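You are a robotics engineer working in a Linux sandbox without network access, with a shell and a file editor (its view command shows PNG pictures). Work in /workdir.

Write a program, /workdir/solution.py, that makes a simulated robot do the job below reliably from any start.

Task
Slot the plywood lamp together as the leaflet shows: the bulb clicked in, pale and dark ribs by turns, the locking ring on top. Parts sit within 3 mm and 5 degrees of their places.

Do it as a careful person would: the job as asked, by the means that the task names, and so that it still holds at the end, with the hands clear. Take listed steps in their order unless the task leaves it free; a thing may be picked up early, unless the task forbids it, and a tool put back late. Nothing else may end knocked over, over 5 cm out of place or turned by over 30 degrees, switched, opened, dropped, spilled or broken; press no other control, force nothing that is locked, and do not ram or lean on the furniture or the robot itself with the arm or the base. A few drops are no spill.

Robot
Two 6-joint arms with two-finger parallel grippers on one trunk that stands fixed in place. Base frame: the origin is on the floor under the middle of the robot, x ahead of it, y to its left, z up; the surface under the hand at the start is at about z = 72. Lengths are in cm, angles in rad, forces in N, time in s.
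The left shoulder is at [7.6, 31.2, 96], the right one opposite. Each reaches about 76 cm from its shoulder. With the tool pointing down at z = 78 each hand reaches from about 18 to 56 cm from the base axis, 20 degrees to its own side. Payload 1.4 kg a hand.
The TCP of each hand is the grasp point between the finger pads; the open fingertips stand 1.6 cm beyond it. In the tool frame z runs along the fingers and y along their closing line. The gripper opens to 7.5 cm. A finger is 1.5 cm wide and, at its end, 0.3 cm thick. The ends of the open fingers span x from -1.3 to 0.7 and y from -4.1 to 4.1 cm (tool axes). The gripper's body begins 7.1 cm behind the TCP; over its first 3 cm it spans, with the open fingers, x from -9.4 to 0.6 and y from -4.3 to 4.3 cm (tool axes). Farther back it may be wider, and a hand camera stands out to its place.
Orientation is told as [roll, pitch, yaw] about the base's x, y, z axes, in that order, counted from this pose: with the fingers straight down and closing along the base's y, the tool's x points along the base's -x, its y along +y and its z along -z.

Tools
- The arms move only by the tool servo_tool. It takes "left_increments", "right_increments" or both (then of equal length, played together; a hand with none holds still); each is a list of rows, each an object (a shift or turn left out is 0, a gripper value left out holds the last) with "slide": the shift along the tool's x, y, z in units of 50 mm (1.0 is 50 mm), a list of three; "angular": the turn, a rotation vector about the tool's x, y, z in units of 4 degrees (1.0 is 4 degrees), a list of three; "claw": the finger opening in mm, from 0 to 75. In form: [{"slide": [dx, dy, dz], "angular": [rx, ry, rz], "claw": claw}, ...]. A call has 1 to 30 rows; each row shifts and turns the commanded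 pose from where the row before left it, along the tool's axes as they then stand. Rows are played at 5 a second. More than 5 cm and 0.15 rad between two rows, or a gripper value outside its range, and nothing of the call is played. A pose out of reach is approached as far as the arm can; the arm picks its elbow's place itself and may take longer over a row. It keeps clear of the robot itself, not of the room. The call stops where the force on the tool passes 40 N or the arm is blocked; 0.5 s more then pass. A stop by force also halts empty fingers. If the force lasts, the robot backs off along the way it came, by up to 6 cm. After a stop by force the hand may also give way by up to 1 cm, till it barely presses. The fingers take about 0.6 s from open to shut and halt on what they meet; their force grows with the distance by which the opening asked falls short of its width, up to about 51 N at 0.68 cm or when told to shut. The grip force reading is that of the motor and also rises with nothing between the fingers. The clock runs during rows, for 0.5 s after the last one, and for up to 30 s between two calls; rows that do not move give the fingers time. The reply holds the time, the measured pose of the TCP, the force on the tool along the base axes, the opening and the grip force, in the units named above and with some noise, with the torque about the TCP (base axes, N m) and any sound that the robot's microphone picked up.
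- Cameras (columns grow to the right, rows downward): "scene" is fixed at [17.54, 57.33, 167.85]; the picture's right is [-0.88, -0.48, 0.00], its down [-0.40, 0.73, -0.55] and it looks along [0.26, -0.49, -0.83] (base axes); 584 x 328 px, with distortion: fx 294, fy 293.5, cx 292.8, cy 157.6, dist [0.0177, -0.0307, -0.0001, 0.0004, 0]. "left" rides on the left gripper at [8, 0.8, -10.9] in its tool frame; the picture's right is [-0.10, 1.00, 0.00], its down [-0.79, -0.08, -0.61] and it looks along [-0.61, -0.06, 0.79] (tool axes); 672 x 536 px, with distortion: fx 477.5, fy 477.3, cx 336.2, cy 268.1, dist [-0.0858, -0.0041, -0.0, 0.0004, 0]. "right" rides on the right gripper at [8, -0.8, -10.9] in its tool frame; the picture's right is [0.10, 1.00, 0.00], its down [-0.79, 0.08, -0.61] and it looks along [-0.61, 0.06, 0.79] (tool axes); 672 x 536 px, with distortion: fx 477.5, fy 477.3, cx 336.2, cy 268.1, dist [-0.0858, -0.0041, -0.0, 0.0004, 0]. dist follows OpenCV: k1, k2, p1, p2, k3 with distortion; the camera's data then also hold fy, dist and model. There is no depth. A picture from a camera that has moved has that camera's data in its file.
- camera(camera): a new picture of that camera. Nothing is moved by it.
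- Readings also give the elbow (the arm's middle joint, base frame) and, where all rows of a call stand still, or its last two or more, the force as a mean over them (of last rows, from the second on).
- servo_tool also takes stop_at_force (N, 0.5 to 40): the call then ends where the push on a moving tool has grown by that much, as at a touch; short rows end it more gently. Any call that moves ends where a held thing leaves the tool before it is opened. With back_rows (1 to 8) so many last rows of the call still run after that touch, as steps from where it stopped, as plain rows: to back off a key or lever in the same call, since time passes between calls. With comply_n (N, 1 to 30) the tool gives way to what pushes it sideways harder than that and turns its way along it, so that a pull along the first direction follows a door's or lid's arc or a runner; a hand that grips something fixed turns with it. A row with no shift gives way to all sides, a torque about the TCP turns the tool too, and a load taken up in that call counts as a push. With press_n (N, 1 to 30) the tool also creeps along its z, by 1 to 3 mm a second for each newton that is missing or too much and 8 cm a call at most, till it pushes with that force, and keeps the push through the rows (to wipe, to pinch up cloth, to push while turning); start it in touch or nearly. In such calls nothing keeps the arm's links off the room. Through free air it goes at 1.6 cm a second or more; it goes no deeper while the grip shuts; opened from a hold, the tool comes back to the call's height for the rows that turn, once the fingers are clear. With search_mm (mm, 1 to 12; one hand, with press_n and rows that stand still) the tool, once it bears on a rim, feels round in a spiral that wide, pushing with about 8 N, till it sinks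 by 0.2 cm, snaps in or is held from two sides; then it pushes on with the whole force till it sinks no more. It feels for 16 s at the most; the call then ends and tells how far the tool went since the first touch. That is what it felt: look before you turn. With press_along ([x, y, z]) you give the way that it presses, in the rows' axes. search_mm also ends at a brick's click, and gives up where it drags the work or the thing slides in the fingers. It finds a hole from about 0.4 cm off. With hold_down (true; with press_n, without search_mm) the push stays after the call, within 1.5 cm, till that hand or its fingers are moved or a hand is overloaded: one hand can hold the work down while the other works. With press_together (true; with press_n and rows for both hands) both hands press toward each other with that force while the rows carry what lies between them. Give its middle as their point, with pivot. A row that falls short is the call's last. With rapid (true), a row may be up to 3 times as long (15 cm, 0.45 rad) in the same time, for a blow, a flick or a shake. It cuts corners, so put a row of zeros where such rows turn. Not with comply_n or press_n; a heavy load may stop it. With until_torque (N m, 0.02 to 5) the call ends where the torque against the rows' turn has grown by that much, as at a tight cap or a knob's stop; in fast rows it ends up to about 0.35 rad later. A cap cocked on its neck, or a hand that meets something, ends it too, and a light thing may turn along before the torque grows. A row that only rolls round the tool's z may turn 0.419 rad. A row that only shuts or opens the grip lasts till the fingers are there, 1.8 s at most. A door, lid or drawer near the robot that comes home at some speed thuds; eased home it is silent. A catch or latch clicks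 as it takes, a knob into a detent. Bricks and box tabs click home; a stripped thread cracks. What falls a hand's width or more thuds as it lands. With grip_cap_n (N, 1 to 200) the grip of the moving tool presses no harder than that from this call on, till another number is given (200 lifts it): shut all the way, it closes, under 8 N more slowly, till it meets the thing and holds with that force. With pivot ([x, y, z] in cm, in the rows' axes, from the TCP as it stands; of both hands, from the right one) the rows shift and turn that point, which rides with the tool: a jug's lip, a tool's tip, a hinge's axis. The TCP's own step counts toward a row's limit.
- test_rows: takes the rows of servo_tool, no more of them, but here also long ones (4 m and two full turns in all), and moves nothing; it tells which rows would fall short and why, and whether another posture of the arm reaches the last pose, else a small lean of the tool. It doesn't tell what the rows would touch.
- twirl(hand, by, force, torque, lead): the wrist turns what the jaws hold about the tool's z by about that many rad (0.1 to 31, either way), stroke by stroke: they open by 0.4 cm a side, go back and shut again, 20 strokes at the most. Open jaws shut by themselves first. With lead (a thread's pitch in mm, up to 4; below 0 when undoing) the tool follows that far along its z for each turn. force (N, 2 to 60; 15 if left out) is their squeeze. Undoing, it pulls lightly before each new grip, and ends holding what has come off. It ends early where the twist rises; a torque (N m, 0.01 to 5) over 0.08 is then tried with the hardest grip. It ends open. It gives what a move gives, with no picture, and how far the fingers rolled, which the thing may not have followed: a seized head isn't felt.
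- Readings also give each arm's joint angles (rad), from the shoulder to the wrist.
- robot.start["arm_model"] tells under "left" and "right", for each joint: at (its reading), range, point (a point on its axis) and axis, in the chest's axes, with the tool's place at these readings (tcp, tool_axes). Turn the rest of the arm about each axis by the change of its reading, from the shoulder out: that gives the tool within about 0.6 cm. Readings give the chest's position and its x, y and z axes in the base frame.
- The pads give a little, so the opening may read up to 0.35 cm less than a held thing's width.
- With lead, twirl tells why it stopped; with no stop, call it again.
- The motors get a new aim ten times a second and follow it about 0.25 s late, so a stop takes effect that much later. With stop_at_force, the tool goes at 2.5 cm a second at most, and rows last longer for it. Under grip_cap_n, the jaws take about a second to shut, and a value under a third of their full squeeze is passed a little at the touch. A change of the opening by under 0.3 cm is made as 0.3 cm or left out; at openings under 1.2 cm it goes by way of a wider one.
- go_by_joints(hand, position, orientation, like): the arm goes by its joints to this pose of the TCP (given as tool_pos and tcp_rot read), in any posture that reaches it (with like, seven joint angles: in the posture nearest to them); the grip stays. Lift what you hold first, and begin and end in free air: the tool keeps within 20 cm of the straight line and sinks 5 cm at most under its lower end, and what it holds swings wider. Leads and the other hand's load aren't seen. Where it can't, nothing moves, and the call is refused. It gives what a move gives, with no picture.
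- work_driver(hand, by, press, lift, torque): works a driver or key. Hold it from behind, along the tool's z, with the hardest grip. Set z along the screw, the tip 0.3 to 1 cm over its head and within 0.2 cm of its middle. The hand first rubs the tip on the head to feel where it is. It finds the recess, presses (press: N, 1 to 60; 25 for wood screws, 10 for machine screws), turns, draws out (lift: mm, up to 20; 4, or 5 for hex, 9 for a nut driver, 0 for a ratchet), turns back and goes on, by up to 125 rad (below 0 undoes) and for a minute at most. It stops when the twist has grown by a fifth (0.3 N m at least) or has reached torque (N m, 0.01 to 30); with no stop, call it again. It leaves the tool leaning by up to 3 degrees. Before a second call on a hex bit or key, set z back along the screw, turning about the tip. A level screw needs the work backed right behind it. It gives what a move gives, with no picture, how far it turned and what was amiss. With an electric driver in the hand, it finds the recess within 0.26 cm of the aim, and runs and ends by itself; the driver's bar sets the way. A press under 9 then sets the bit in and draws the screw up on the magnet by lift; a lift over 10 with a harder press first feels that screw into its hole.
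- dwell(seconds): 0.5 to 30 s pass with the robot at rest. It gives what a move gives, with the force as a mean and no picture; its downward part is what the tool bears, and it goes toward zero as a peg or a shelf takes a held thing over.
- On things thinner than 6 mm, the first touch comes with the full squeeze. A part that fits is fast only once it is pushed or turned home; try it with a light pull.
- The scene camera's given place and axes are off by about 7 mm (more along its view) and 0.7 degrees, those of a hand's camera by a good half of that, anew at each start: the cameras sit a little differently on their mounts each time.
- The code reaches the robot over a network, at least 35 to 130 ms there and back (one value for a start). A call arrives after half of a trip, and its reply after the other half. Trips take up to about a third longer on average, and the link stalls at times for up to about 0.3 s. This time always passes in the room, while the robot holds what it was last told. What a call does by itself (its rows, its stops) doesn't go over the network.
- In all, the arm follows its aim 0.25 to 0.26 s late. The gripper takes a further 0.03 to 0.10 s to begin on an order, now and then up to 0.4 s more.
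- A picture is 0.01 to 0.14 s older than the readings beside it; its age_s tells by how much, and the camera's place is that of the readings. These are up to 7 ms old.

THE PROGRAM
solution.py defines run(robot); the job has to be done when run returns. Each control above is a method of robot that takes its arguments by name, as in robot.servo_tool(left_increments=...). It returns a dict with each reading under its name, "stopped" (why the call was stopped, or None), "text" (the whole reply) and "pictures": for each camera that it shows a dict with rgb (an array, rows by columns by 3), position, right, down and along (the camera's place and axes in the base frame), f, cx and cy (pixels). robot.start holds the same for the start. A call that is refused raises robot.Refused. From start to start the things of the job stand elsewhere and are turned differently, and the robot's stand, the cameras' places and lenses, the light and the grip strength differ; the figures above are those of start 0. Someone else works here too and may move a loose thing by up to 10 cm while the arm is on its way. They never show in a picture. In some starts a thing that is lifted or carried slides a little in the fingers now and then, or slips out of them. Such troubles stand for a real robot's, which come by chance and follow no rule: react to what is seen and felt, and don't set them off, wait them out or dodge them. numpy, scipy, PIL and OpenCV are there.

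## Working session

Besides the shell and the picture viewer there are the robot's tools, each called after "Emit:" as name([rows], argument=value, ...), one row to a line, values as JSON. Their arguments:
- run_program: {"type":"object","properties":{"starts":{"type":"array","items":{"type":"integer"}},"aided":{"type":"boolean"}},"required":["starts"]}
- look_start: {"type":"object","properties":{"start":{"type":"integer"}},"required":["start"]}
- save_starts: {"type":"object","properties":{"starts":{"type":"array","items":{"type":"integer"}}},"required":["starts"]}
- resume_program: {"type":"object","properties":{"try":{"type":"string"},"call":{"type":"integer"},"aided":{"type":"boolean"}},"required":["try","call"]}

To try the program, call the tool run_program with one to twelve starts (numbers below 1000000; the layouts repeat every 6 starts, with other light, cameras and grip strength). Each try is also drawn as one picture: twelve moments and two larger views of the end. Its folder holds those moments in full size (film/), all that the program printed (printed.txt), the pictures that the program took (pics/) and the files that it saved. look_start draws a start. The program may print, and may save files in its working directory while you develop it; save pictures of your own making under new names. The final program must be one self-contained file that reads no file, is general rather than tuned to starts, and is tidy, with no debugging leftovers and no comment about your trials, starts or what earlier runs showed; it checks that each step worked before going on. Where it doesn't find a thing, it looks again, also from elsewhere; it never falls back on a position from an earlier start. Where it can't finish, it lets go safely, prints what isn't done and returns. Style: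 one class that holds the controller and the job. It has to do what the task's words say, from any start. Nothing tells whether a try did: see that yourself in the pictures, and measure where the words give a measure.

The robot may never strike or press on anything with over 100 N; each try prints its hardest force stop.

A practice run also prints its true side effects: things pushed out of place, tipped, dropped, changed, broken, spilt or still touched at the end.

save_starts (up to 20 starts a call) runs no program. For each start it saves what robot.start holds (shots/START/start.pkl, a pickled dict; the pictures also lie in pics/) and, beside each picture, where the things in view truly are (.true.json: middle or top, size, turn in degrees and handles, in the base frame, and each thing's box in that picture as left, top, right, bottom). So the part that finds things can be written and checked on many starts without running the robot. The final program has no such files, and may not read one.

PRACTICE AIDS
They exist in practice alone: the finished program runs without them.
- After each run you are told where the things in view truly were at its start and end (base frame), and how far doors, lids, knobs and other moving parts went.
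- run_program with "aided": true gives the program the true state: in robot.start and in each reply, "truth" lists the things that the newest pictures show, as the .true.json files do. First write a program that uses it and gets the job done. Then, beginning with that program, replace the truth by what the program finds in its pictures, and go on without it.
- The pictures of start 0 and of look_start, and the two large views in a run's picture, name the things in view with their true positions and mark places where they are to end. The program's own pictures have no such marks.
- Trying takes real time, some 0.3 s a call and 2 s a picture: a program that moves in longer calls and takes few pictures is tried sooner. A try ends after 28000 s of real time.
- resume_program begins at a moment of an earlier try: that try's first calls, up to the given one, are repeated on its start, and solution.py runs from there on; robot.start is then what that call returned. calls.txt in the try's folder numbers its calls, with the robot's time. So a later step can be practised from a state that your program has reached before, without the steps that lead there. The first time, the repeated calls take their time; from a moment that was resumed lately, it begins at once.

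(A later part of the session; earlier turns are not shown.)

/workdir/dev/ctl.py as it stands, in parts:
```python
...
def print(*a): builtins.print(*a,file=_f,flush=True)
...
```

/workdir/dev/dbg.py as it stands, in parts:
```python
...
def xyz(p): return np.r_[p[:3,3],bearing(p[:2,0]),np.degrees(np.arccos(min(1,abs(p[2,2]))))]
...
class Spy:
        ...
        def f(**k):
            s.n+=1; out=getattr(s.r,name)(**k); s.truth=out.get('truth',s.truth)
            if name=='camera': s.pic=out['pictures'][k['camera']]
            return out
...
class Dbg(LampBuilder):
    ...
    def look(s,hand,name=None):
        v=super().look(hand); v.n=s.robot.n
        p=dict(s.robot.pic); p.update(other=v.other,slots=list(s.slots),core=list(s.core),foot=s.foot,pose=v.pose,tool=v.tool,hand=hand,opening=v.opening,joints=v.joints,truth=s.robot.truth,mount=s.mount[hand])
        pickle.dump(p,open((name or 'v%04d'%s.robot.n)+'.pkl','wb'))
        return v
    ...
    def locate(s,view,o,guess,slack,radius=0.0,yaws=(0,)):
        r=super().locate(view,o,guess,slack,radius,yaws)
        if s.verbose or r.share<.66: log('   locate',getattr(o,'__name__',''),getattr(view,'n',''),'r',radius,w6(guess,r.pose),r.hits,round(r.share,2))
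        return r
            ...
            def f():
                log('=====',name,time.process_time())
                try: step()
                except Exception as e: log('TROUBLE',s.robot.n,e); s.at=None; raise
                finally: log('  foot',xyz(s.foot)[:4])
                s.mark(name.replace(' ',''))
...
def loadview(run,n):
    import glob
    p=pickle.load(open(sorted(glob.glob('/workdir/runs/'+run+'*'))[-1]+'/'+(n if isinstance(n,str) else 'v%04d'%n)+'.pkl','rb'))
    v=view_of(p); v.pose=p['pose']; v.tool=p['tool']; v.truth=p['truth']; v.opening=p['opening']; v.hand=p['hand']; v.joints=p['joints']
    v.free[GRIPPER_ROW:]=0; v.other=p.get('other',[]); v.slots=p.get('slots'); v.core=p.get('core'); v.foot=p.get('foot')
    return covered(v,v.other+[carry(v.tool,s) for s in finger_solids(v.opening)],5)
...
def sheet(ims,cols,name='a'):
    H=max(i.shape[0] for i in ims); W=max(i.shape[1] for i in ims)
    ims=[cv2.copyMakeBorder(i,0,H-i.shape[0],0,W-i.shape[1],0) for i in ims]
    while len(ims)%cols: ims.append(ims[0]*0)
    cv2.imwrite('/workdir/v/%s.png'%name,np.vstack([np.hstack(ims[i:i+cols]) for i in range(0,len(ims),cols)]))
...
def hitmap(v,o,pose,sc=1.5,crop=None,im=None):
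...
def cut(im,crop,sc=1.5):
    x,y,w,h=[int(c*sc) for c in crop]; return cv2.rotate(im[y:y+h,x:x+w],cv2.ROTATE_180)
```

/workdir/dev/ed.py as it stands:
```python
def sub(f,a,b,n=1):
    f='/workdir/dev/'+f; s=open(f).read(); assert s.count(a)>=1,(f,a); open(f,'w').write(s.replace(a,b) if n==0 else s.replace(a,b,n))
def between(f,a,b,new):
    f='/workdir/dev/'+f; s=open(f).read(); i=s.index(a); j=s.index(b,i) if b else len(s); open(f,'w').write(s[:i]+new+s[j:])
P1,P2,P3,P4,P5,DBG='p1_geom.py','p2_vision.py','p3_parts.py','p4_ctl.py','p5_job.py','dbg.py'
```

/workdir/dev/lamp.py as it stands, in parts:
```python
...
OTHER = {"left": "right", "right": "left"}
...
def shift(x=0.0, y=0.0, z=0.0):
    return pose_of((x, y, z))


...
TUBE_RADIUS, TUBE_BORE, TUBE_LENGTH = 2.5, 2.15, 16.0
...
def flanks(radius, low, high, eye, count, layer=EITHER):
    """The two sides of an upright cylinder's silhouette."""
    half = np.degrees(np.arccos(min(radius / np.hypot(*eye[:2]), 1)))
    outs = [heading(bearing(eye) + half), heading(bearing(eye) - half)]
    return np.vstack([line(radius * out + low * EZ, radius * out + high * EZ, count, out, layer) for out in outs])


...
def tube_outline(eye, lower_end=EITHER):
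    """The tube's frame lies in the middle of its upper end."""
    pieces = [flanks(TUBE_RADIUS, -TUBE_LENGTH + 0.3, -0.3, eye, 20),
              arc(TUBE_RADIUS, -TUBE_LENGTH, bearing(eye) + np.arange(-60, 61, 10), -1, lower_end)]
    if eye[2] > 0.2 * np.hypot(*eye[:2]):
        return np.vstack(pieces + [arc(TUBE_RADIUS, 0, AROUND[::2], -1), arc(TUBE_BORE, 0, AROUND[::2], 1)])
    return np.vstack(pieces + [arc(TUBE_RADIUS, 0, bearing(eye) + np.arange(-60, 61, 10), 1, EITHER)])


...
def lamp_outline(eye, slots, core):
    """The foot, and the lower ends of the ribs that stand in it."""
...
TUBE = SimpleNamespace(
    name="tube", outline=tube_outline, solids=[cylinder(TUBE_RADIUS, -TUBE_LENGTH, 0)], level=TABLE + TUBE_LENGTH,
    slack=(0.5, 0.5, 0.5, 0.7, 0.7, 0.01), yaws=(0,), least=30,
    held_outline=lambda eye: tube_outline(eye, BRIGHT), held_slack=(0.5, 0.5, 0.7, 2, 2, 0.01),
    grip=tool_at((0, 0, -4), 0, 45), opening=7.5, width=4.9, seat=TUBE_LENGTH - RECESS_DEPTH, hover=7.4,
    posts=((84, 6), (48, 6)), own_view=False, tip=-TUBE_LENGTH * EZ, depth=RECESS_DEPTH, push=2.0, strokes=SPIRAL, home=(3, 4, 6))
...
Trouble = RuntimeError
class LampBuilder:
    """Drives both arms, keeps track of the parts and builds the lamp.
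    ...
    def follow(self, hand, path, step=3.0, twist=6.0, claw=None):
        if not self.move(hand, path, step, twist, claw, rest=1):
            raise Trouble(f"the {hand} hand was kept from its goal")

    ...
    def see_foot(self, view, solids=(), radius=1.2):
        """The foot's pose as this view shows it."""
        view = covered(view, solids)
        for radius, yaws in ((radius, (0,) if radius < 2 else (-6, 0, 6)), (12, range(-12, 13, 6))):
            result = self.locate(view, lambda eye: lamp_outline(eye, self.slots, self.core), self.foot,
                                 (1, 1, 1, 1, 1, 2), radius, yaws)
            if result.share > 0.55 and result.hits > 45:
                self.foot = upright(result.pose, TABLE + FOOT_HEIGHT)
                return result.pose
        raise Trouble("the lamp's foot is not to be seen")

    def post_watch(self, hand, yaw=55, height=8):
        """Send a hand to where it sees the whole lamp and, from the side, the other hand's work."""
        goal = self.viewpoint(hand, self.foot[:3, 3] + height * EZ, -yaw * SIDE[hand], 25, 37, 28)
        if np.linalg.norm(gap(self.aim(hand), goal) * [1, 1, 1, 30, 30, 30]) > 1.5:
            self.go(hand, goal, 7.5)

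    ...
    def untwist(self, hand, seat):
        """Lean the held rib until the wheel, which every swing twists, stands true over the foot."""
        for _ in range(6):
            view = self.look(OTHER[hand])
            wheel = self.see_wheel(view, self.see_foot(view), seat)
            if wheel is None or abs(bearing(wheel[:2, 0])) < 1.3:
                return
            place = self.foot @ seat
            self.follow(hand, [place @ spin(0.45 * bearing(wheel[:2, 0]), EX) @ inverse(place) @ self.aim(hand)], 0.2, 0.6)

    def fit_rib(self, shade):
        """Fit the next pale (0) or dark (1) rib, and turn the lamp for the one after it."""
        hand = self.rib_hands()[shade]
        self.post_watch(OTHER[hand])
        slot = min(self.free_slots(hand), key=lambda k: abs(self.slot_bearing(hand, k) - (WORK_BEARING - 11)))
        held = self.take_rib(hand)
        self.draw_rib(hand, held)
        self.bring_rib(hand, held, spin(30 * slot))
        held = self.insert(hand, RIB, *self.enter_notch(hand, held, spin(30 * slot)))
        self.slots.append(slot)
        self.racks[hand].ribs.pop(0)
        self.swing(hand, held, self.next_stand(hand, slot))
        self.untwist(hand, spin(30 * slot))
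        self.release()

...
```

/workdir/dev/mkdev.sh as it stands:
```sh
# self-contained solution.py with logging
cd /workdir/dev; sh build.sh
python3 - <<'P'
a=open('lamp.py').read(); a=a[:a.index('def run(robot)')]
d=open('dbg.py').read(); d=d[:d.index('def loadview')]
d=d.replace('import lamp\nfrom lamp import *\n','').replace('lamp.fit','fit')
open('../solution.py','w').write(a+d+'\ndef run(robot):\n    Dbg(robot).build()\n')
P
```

```bash
cd /workdir/dev; python3 rep.py 028 | grep -vE "^  rib [0-9]+ +(4[0-9]|5[0-4]) g o s T m 3 sl 0.[0-4]|^   +None|findin  35|^  (bulb|tube|wheel|ring).* (3[0-9]|4[0-5]) g o s T? m [23] sl 0.[0-4]" | cut -c1-150; sec(){ awk "/===== $2 /{f=1;next} /=====/{f=0} f" ../runs/$1/log.txt; }; sec 028_start19 tube | grep -v "^    >" | cut -c1-260 | head -12; sec 028_start27 "rib 7" | grep -v "^    >" | cut -c1-170 | head -24;  sec 028_start30 "rib 8" | grep -v "^    >" | cut -c1-170 | head -24
```

```text
028_start19
  tube 4  None g xxxo s  m 0    TROUBLE stopped left the
  tube 4  108 g o s T m 2 sl 0.2 sh 0.87 z 17.45  [-0.01 -0.04 -0.07 -0.13 -0.21 -0. ]
  rib 5   50 g o s T m 4 sl 0.2 sh 0.70 z 0.01 -0.1 -0.1 -0.5 4.5 2.0 0.5 
  rib 6   45 g o s T m 4 sl 0.1 sh 0.69 z 0.01 0.4 0.4 1.1 -0.1 
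028_start20
  tube 4  70 g o s FT m 3 sl 0.2 sh 0.81 z 16.37  [ 0.04 -0.05 -0.11 -0.41 -0.4 -0. ]
  rib 9   52 g o s T m 5 sl 0.1 sh 0.60 z 0.06 -1.0 -0.0 -1.3 -2.3 -1.2 
028_start21
  tube 4  62 g o s FT m 3 sl 0.2 sh 0.75 z 16.69  [-0.01 -0.08 -0.1 -0.21 -0.16 -0. ]
  rib 1   59 g o s T m 3 sl 0.1 sh 0.68 z 0.02 0.0 -0.4 4.9 3.6 1.8 -1.0 
  rib 7   55 g o s T m 3 sl 0.2 sh 0.65 z 0.15 0.7 0.6 0.2 
028_start22
  tube 4  67 g o s FT m 3 sl 0.3 sh 0.81 z 16.75  [ 0.02 0.01 -0.06 -0.38 -0.02 0. ]
  rib 12  70 g o s FFT m 5 sl 0.1 sh 0.69 z -0.02 -0.8 -1.2 -4.3 -1.8 -0.3 
028_start23
  bulb 4  52 g o s T m 2 sl 0.2 sh 0.87 z 1.22  [-0.01 0.02 0.04 0.45 0.15 -0. ]
  tube 4  48 g o s T m 2 sl 0.2 sh 0.82 z 17.34  [-0.02 -0.09 -0.1 -0.67 -0.64 -0. ]
  rib 2   46 g o s T m 3 sl 0.6 sh 0.69 z -0.04 0.5 0.5 1.4 0.7 
  rib 5   57 g o s T m 3 sl 0.1 sh 0.71 z -0.01 -0.3 -0.3 -2.0 -2.1 -2.0 -1.0 
  rib 6   48 g o s T m 3 sl 0.9 sh 0.72 z 0.02 -0.6 -0.5 -1.8 -1.5 -1.4 0.3 
  rib 12  56 g o s T m 3 sl 0.1 sh 0.71 z 0.09 -0.8 -2.1 -5.0 -4.7 -1.4 -0.2 
028_start24
  rib 10  55 g o s FT m 4 sl 0.9 sh 0.55 z -0.09 -0.4 -0.4 -0.1 
  rib 12  55 g o s T m 5 sl 0.1 sh 0.62 z -0.01 -0.1 -0.6 -0.2 -0.8 -1.4 -1.5 -0.3 
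  ring 1  31 g o s  m 2 sl 0.6 sh 0.96 z 18.32  [ 0.03 0.03 -0.08 -0. -0.01 -0. ]
028_start25
  tube 4  61 g o s FT m 3 sl 0.2 sh 0.79 z 16.50  [ 0.1 -0.12 -0.19 0.4 0.18 -0. ]
  rib 5   57 g o s FT m 4 sl 1.1 sh 0.65 z -0.00 0.5 0.5 2.5 1.0 
  rib 8   46 g o s T m 3 sl 0.6 sh 0.65 z -0.14 -1.1 -2.6 -2.3 -1.2 
  rib 12  56 g o s T m 5 sl 0.2 sh 0.65 z -0.24 -0.8 -0.3 -0.3 -1.6 -3.5 -1.9 -0.5 
028_start26
  tube 4  92 g o s FFT m 4 sl 0.4 sh 0.76 z 16.62  [ 0.03 -0.07 -0.11 -0.36 -0.45 -0. ]
  rib 2   46 g o s T m 3 sl 0.8 sh 0.79 z -0.01 1.0 1.2 2.3 0.5 
  rib 6   45 g o s T m 4 sl 0.2 sh 0.77 z 0.02 1.1 1.1 1.6 -0.9 
028_start27
  bulb 4  47 g o s T m 2 sl 0.2 sh 0.76 z 1.01  [ 0.01 -0.11 -0.1 0.6 0.22 0. ]
  tube 4  63 g xo s T m 2 sl 0.2 sh 0.79 z 17.48  [-0.03 -0.05 -0.09 -0.33 -0.09 0. ]
  rib 7   None g o s T m 3 sl 0.2 sh 0.61 z -0.19 0.6 0.5  TROUBLE
  rib 8   104 g o s T m 3 sl 0.1 sh 0.63 z 0.09 -0.6 -0.8 -2.3 -2.1 -0.6 
028_start28
  tube 4  55 g xo s T m 2 sl 0.2 sh 0.85 z 17.49  [-0.03 -0.11 -0.11 -0.31 -0.01 -0. ]
  rib 7   72 g o s FFT m 5 sl 0.2 sh 0.66 z -0.02 -0.8 -0.8 -2.4 -1.5 0.1 
028_start29
  tube 4  54 g xo s T m 2 sl 0.2 sh 0.85 z 17.52  [-0.01 -0.02 -0.07 -0.19 -0.18 -0. ]
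  rib 1   51 g o s T m 5 sl 0.1 sh 0.73 z 0.01 -0.1 -0.7 -0.5 -1.9 1.3  NONE
  rib 8   46 g o s T m 4 sl 0.2 sh 0.65 z -0.04 -0.3 -0.2 -0.7 -0.6 
028_start30
  tube 4  61 g o s FT m 3 sl 0.3 sh 0.75 z 16.57  [ 0.01 -0.04 -0.08 -0.11 -0.25 -0. ]
  rib 6   43 g o s T m 3 sl 1.0 sh 0.70 z 0.01 -0.0 -0.3 -0.3 
  rib 8   None g o s T m 3 sl 0.1 sh 0.65 z 0.06 0.2 0.2  TROUBLE
  rib 9   96 g o s T m 3 sl 0.1 sh 0.59 z 0.06 0.2 -0.4 0.1 
  grasp tube 92 yaw 23 None 7.5
  grasp tube 106 yaw 22 None 7.5
  grasp tube 120 yaw 22 None 7.5
  grasp tube 136 yaw 23 [-0.11 -0.06 -0.    0.2   0.16 -0.01] 4.9
  137  r at [62.01 -6.46 92.29] lag [0. 0. 0. 0. 0. 0.] F [-4.8, -2.8, -1.0] w 0.0 stopped in row 8 (right hand): the held thing left the tool; the commanded pose is now the 
TROUBLE 137 the right hand was kept from its goal
  foot [43.38 -6.2  74.4   2.68]
  grasp tube 154 yaw 22 [ 0.1   0.06  0.01 -0.03  0.41 -0.08] 4.86
   measure tube 159 [ 0.04 -0.1  -0.11  0.69 -0.23  0.02] 71 0.87 in foot [-0.64 -0.51 21.18 -0.33  1.31  0.07] 
   measure tube 166 [ 0.07  0.09  0.04 -0.33 -0.26  0.03] 82 1.0 in foot [ 0.2   0.04 17.45 -0.37 -0.32 -0.04] 
   seek tube True
  inspect tube 187 [-0.01 -0.04 -0.07 -0.13 -0.21 -0.  ]
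   rack 454 [  59.05  -30.02   74.04 -175.65    0.49] 310 0.82
   rack 456 [  58.93  -30.05   73.95 -175.94    0.67] 156 0.76
   rack 461 [  58.98  -29.94   73.91 -175.83    0.12] 123 0.79
  grasp rib 464 yaw 4 [ 0.13 -0.03  0.01 -0.04 -0.16  0.11] 0.34
  draw 466 2 calls [ 0.15 -0.19 -0.02 -0.02 -1.16  0.08] 76 0.64 
   measure rib 469 [-0.1   0.02 -0.12 -0.11  0.33 -0.03] 102 0.74 in foot [ 2.92 -0.14  2.92  0.49  0.27 -0.24] 
   wheel 469 [ 0.08 -0.05 15.24  0.13  0.19  0.64] 94 0.93 
   measure rib 475 [ 0.02 -0.01  0.11 -0.    0.01  0.04] 73 0.61 in foot [-0.03  0.05  2.63 -0.04 -0.02 -0.17] 
   wheel 475 [ 0.07 -0.05 15.24  0.12  0.22  0.45] 93 0.91 
   seek rib True
   measure rib 486 [-0.04  0.   -0.2   0.01  0.22 -0.05] 58 0.69 in foot [-0.04 -0.01 -0.19 -0.28  0.46 -0.13] 
   locate <lambda> 499 r 2.5 [ 0.65 -1.38 -0.07  0.13  0.23 -1.21] 87 0.65
  swing 13 calls from [44.41 -4.16 74.4  28.91] target [44.   3.5 74.4 88. ] got [44.65  2.12 74.4  86.79]
   locate <lambda> 500 r 1.2 [ 0.06 -0.16 -0.01  0.01  0.3  -0.63] 54 0.5
   locate <lambda> 500 r 12 [ 0.06 -0.16 -0.01  0.01  0.3  -0.63] 54 0.5
TROUBLE 500 the lamp's foot is not to be seen
  foot [44.65  2.12 74.4  86.79]
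   rack 495 [  60.2   -30.15   73.88 -171.21    0.6 ] 280 0.83
   locate  497 r 1.0 [ 0.01  0.16 -0.08  0.14  0.48 -0.17] 152 0.57
   rack 497 [  60.22  -29.98   73.81 -171.34    0.37] 184 0.71
   locate  502 r 1.0 [-0.03  0.07  0.   -0.05  0.02 -0.02] 133 0.65
   rack 502 [  60.19  -29.91   73.81 -171.34    0.39] 158 0.78
  grasp rib 505 yaw 9 [-0.02 -0.02 -0.06 -0.01  0.23  0.1 ] 0.32
  draw 507 2 calls [ 0.04 -0.25  0.02 -0.04 -0.26 -0.05] 92 0.59 
   measure rib 510 [ 0.    0.05 -0.09 -0.13  0.05 -0.07] 94 0.75 in foot [ 2.97 -0.08  3.11  0.34 -0.47  0.11] 
   wheel 510 [ 0.02 -0.04 15.24  0.22  0.19  0.24] 90 0.87 
   measure rib 516 [-0.    0.02 -0.01  0.07 -0.05 -0.01] 78 0.65 in foot [ 0.05  0.09  2.39 -0.04  0.39 -0.21] 
   wheel 516 [ 0.02 -0.04 15.24  0.21  0.2   0.24] 90 0.87 
   seek rib True
   measure rib 527 [ 0.01  0.01  0.12 -0.06  0.1  -0.01] 55 0.67 in foot [-0.    0.03  0.06  0.09  0.42  0.11] 
   locate <lambda> 536 r 2.5 [ 0.64 -1.61 -0.15 -0.05  0.14 -2.09] 87 0.66
   locate <lambda> 540 r 2.5 [ 0.66 -1.61 -0.15 -0.05  0.15 -2.09] 85 0.64
  swing 13 calls from [43.34 -7.13 74.4  89.69] target [ 44.    0.5  74.4 148. ] got [ 44.66  -1.11  74.4  145.91]
   locate <lambda> 541 r 1.2 [ 0.04 -0.29 -0.02 -0.26  0.68 -0.26] 65 0.53
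   locate <lambda> 541 r 12 [ 0.04 -0.29 -0.02 -0.26  0.68 -0.26] 65 0.53
TROUBLE 541 the lamp's foot is not to be seen
  foot [ 44.66  -1.11  74.4  145.91]
```

```bash
cd /workdir/dev; ls ../runs/028_start19 | grep -E "v00[89]|v01[0-4]" | tr '\n' ' '; sec(){ awk "/===== $2 /{f=1;next} /=====/{f=0} f" ../runs/$1/log.txt; }; for s in 20 21 26; do sec 028_start$s tube | cut -c1-150 | awk 'NR<=12 || !/^    >/ || /before/' ; done; python3 - <<'E'
from dbg import *
import glob
ims=[]
for run,n,p in (('028_start19',91,(62.9,-3.8)),):
    ns=sorted(int(f[-8:-4]) for f in glob.glob('../runs/'+run+'/v*.pkl')); ns=[k for k in ns if k<=n][-3:]
    for k in ns:
        v=loadview(run,k); c=LampBuilder.__new__(LampBuilder); r=c.locate(v,tube_outline,shift(*p,88),TUBE.slack,4); print(k,r.hits,r.seen,xyz(r.pose))
        ims.append(cut(hitmap(v,tube_outline,r.pose,.8),(0,0,672,536),.8))
for run,n in (('028_start27',500),('028_start30',541)):
    v=loadview(run,n); o=lambda eye: lamp_outline(eye,v.slots,v.core); r=c.locate(v,o,v.foot,(1,1,1,1,1,2),1.2); ims.append(cut(hitmap(v,o,r.pose,.8),(0,0,672,536),.8))
sheet(ims,3)
E
```

```text
v0083.pkl v0086.pkl v0091.pkl v0097.pkl v0100.pkl v0105.pkl v0111.pkl v0114.pkl v0119.pkl v0125.pkl v0128.pkl v0133.pkl v0143.pkl v0146.pkl   grasp tube 88 yaw 15 [-0.04 -0.   -0.05  0.45  0.05 -0.03] 4.83
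   measure tube 93 [-0.16 -0.05 -0.05  0.2  -0.54 -0.03] 68 0.81 in foot [-0.47 -0.38 21.16 -0.55  1.07  0.13] 
   measure tube 100 [ 0.04 -0.    0.   -0.16 -0.11  0.02] 81 0.98 in foot [ 0.1   0.04 17.48 -0.01 -0.27 -0.19] 
    > 103 before [-0.12  0.01  1.52  0.08  0.18  0.3 ] [0.3, -0.6, 0.2]
    > 104  [ 0.22  0.28  1.35  0.55 -0.46  0.3 ] [-0.4, -1.0, 2.1]
    > 105  [ 0.21  0.29  1.33  0.55 -0.46  0.3 ] [-1.1, -0.7, 4.8]
    > 106  [ 0.21  0.31  1.35  0.55 -0.46  0.3 ] [-1.0, -0.5, 5.1]
    > 107  [ 0.25  0.21  1.35  0.47 -0.48  0.22] [-1.1, -0.3, 4.1]
    > 108  [ 0.41  0.2   1.39  0.48 -0.53  0.11] [2.3, 2.1, 0.3]
    > 109  [ 0.33  0.53  1.36  0.79 -0.57  0.39] [-0.9, -1.1, 1.8]
    > 110  [ 0.29  0.5   1.37  0.77 -0.7   0.12] [1.7, 1.0, 1.8]
    > 111  [ 0.47  0.15  1.34  0.66 -0.9  -0.1 ] [0.0, 0.9, 3.0]
   seek tube False
   measure tube 121 [ 0.04 -0.   -0.03 -0.12  0.17  0.  ] 83 0.99 in foot [-0.13  0.03 16.37 -0.14  0.33  0.41] 
    > 124 before [ 0.03  0.03  1.65  0.13 -0.26 -0.04] [1.2, 0.3, 0.1]
   seek tube True
  inspect tube 143 [ 0.04 -0.05 -0.11 -0.41 -0.4  -0.  ]
  foot [43.99 -4.25 74.4   4.99]
MARK tube call 143
  grasp tube 94 yaw 14 [-0.08 -0.03  0.04 -0.   -0.02 -0.1 ] 4.86
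   measure tube 99 [ 0.16 -0.04  0.06 -0.57 -0.11  0.02] 67 0.75 in foot [-0.62 -0.57 21.35 -0.92  1.61 -0.31] 
   measure tube 106 [-0.23 -0.06 -0.03  0.32 -0.12  0.03] 78 0.96 in foot [-0.1   0.2  17.4   0.2  -0.09  0.24] 
    > 109 before [-0.27 -0.07  1.44 -0.15  0.67 -0.11] [-0.4, -0.9, -1.2]
    > 110  [ 0.36  0.07  1.31 -0.03 -0.52  0.13] [0.5, -0.7, 1.6]
    > 111  [ 0.46  0.06  1.28  0.08 -0.74  0.15] [-1.1, -1.2, 4.1]
    > 112  [ 0.45  0.05  1.31  0.08 -0.74  0.15] [-0.4, 0.7, 2.0]
    > 113  [ 0.47 -0.01  1.3  -0.02 -0.63  0.13] [-0.7, -0.4, 2.7]
    > 114  [ 0.49  0.17  1.32  0.12 -0.73  0.25] [-2.3, -2.2, 0.5]
    > 115  [ 0.48  0.42  1.32  0.42 -0.86  0.54] [-1.4, -0.7, 0.7]
    > 116  [ 0.52  0.18  1.3   0.31 -0.94  0.24] [0.0, 0.5, 4.0]
    > 117  [ 0.56 -0.1   1.3  -0.03 -0.86 -0.03] [-3.7, -2.9, 0.0]
   seek tube False
   measure tube 127 [ 0.07 -0.1   0.02  0.09  0.23  0.01] 78 0.96 in foot [ 0.17 -0.12 16.69  0.11  0.19  0.39] 
    > 130 before [ 0.08  0.08  1.81  0.1  -0.23  0.08] [-0.2, -0.2, -0.4]
   seek tube True
  inspect tube 141 [-0.01 -0.08 -0.1  -0.21 -0.16 -0.  ]
  foot [43.21 -3.26 74.4  -5.71]
MARK tube call 141
  grasp tube 88 yaw 15 [-0.02 -0.04 -0.05 -0.03  0.13  0.03] 4.84
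   measure tube 93 [-0.24 -0.26 -0.17  1.09 -0.41 -0.03] 64 0.76 in foot [-0.63 -0.3  21.26  0.46  1.12 -0.04] 
   measure tube 100 [0.07 0.14 0.2  0.04 0.02 0.06] 81 0.99 in foot [ 0.11  0.06 17.67 -0.13 -0.14 -0.25] 
    > 103 before [ 0.12  0.12  1.79  0.14 -0.23 -0.01] [0.9, -0.3, -1.6]
    > 104  [ 0.15  0.06  1.38  0.16 -0.29 -0.06] [-1.1, -0.3, 1.3]
    > 105  [ 0.11  0.1   1.36  0.16 -0.29 -0.01] [-1.4, -0.5, 4.3]
    > 106  [ 0.11  0.18  1.39  0.27 -0.37  0.08] [-0.6, -0.2, 4.3]
    > 107  [ 0.21  0.01  1.34  0.17 -0.34 -0.06] [-1.1, 0.3, 3.5]
    > 108  [ 0.26  0.01  1.39  0.16 -0.29 -0.06] [-2.5, -1.5, 2.1]
    > 109  [ 0.12  0.32  1.39  0.44 -0.09  0.14] [0.0, -0.7, 1.8]
    > 110  [ 0.21  0.34  1.37  0.63 -0.45  0.11] [-0.8, -1.1, 1.8]
    > 111  [ 0.36  0.03  1.37  0.45 -0.62 -0.32] [-0.1, -0.3, 3.5]
   seek tube False
   measure tube 121 [ 0.06 -0.   -0.02 -0.25  0.08 -0.  ] 81 0.99 in foot [-0.17 -0.24 16.43 -0.34  0.37 -0.18] 
    > 124 before [ 0.03  0.15  1.83  0.1  -0.15  0.27] [0.3, -0.6, -0.9]
   seek tube False
   measure tube 142 [-0.    0.   -0.01 -0.17  0.12 -0.05] 80 0.99 in foot [-0.19  0.04 16.62 -0.57  0.54 -0.02] 
    > 145 before [ 0.05  0.09  1.71  0.16 -0.09 -0.07] [0.5, 1.6, -0.8]
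   seek tube True
  inspect tube 165 [ 0.03 -0.07 -0.11 -0.36 -0.45 -0.  ]
  foot [44.05 -4.36 74.4   4.85]
MARK tube call 165
83 104 113 [61.89 -6.69 88.09 -0.    0.31]
86 34 38 [61.89 -6.83 88.04  0.    0.22]
91 28 32 [62.3  -6.55 88.11  0.    0.26]
```

View /workdir/v/a.png

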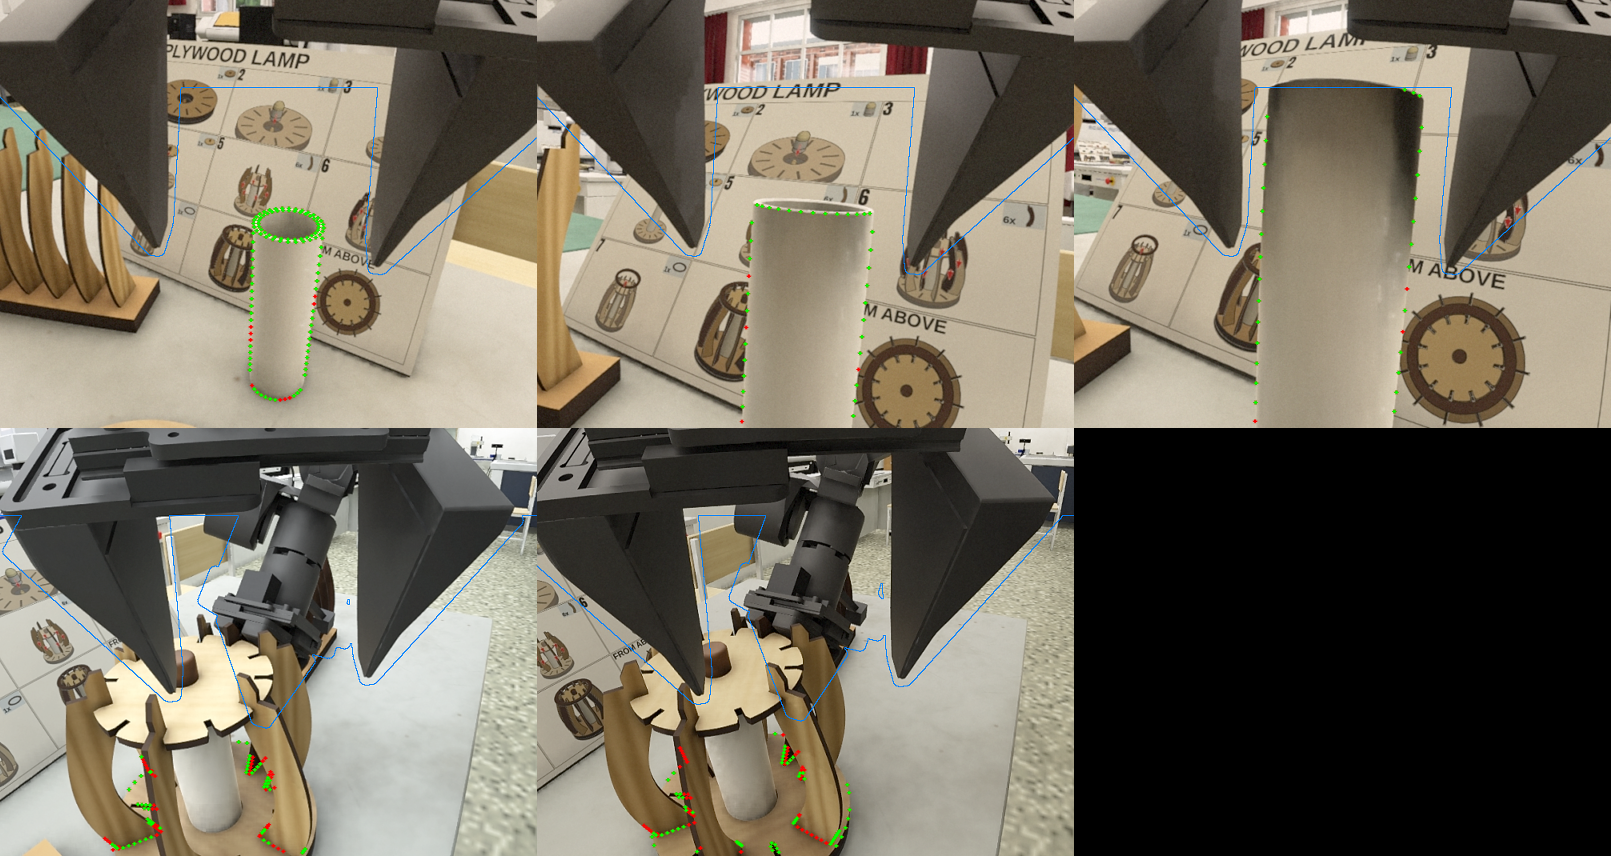

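```bash
cd /workdir/dev; python3 - <<'E'
from ed import *
sub(P3,'flanks(TUBE_RADIUS, -TUBE_LENGTH + 0.3, -0.3, eye, 20)','flanks(TUBE_RADIUS, -TUBE_LENGTH + 0.3, -0.3, eye, 20 if np.linalg.norm(eye) > 20 else 36)')
sub(P5,'''        for _ in range(6):
            view = self.look(OTHER[hand])''','''        self.post_watch(OTHER[hand])
        for _ in range(6):
            view = self.look(OTHER[hand])''')
sub(P5,'if result.share > 0.55 and result.hits > 45:','if result.share > 0.48 and result.hits > 45:')
sub(P4,'''            raise Trouble(f"the {hand} hand was kept from its goal")''','''            raise Trouble(f"the {hand} hand did not get to its goal ({self.reply['stopped'] or 'out of reach'})")''')
E
sh mkdev.sh; python3 - <<'E'
from dbg import *
c=LampBuilder.__new__(LampBuilder)
for k in (83,125,128,133,143,146,151):
    try: v=loadview('028_start19',k)
    except Exception as e: continue
    r=c.locate(v,tube_outline,shift(62,-6.5,88),TUBE.slack,4); print(k,r.hits,r.seen,xyz(r.pose))
E
grep -a "left the" ../runs/028_start19/log.txt | cut -c90-600; sed -n 134,140p ../runs/028_start19/calls.txt
```

```text
83 102 113 [61.85 -6.71 88.1  -0.    0.19]
125 106 113 [61.86 -6.61 88.14 -0.    0.34]
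128 51 56 [61.93 -6.76 88.09  0.    0.2 ]
133 51 56 [62.32 -6.56 88.1  -0.    0.34]
143 100 113 [61.36 -7.79 88.11 -0.    0.24]
146 53 59 [61.41 -8.01 88.09  0.    0.13]
151 51 56 [61.73 -7.85 88.14 -0.    0.35]
d in row 8 (right hand): the held thing left the tool; the commanded pose is now the 
134 202.8 s servo_tool
135 203.8 s servo_tool
136 205.3 s servo_tool
137 207.7 s servo_tool
138 208.9 s servo_tool
139 210.7 s servo_tool
140 211.9 s servo_tool
```

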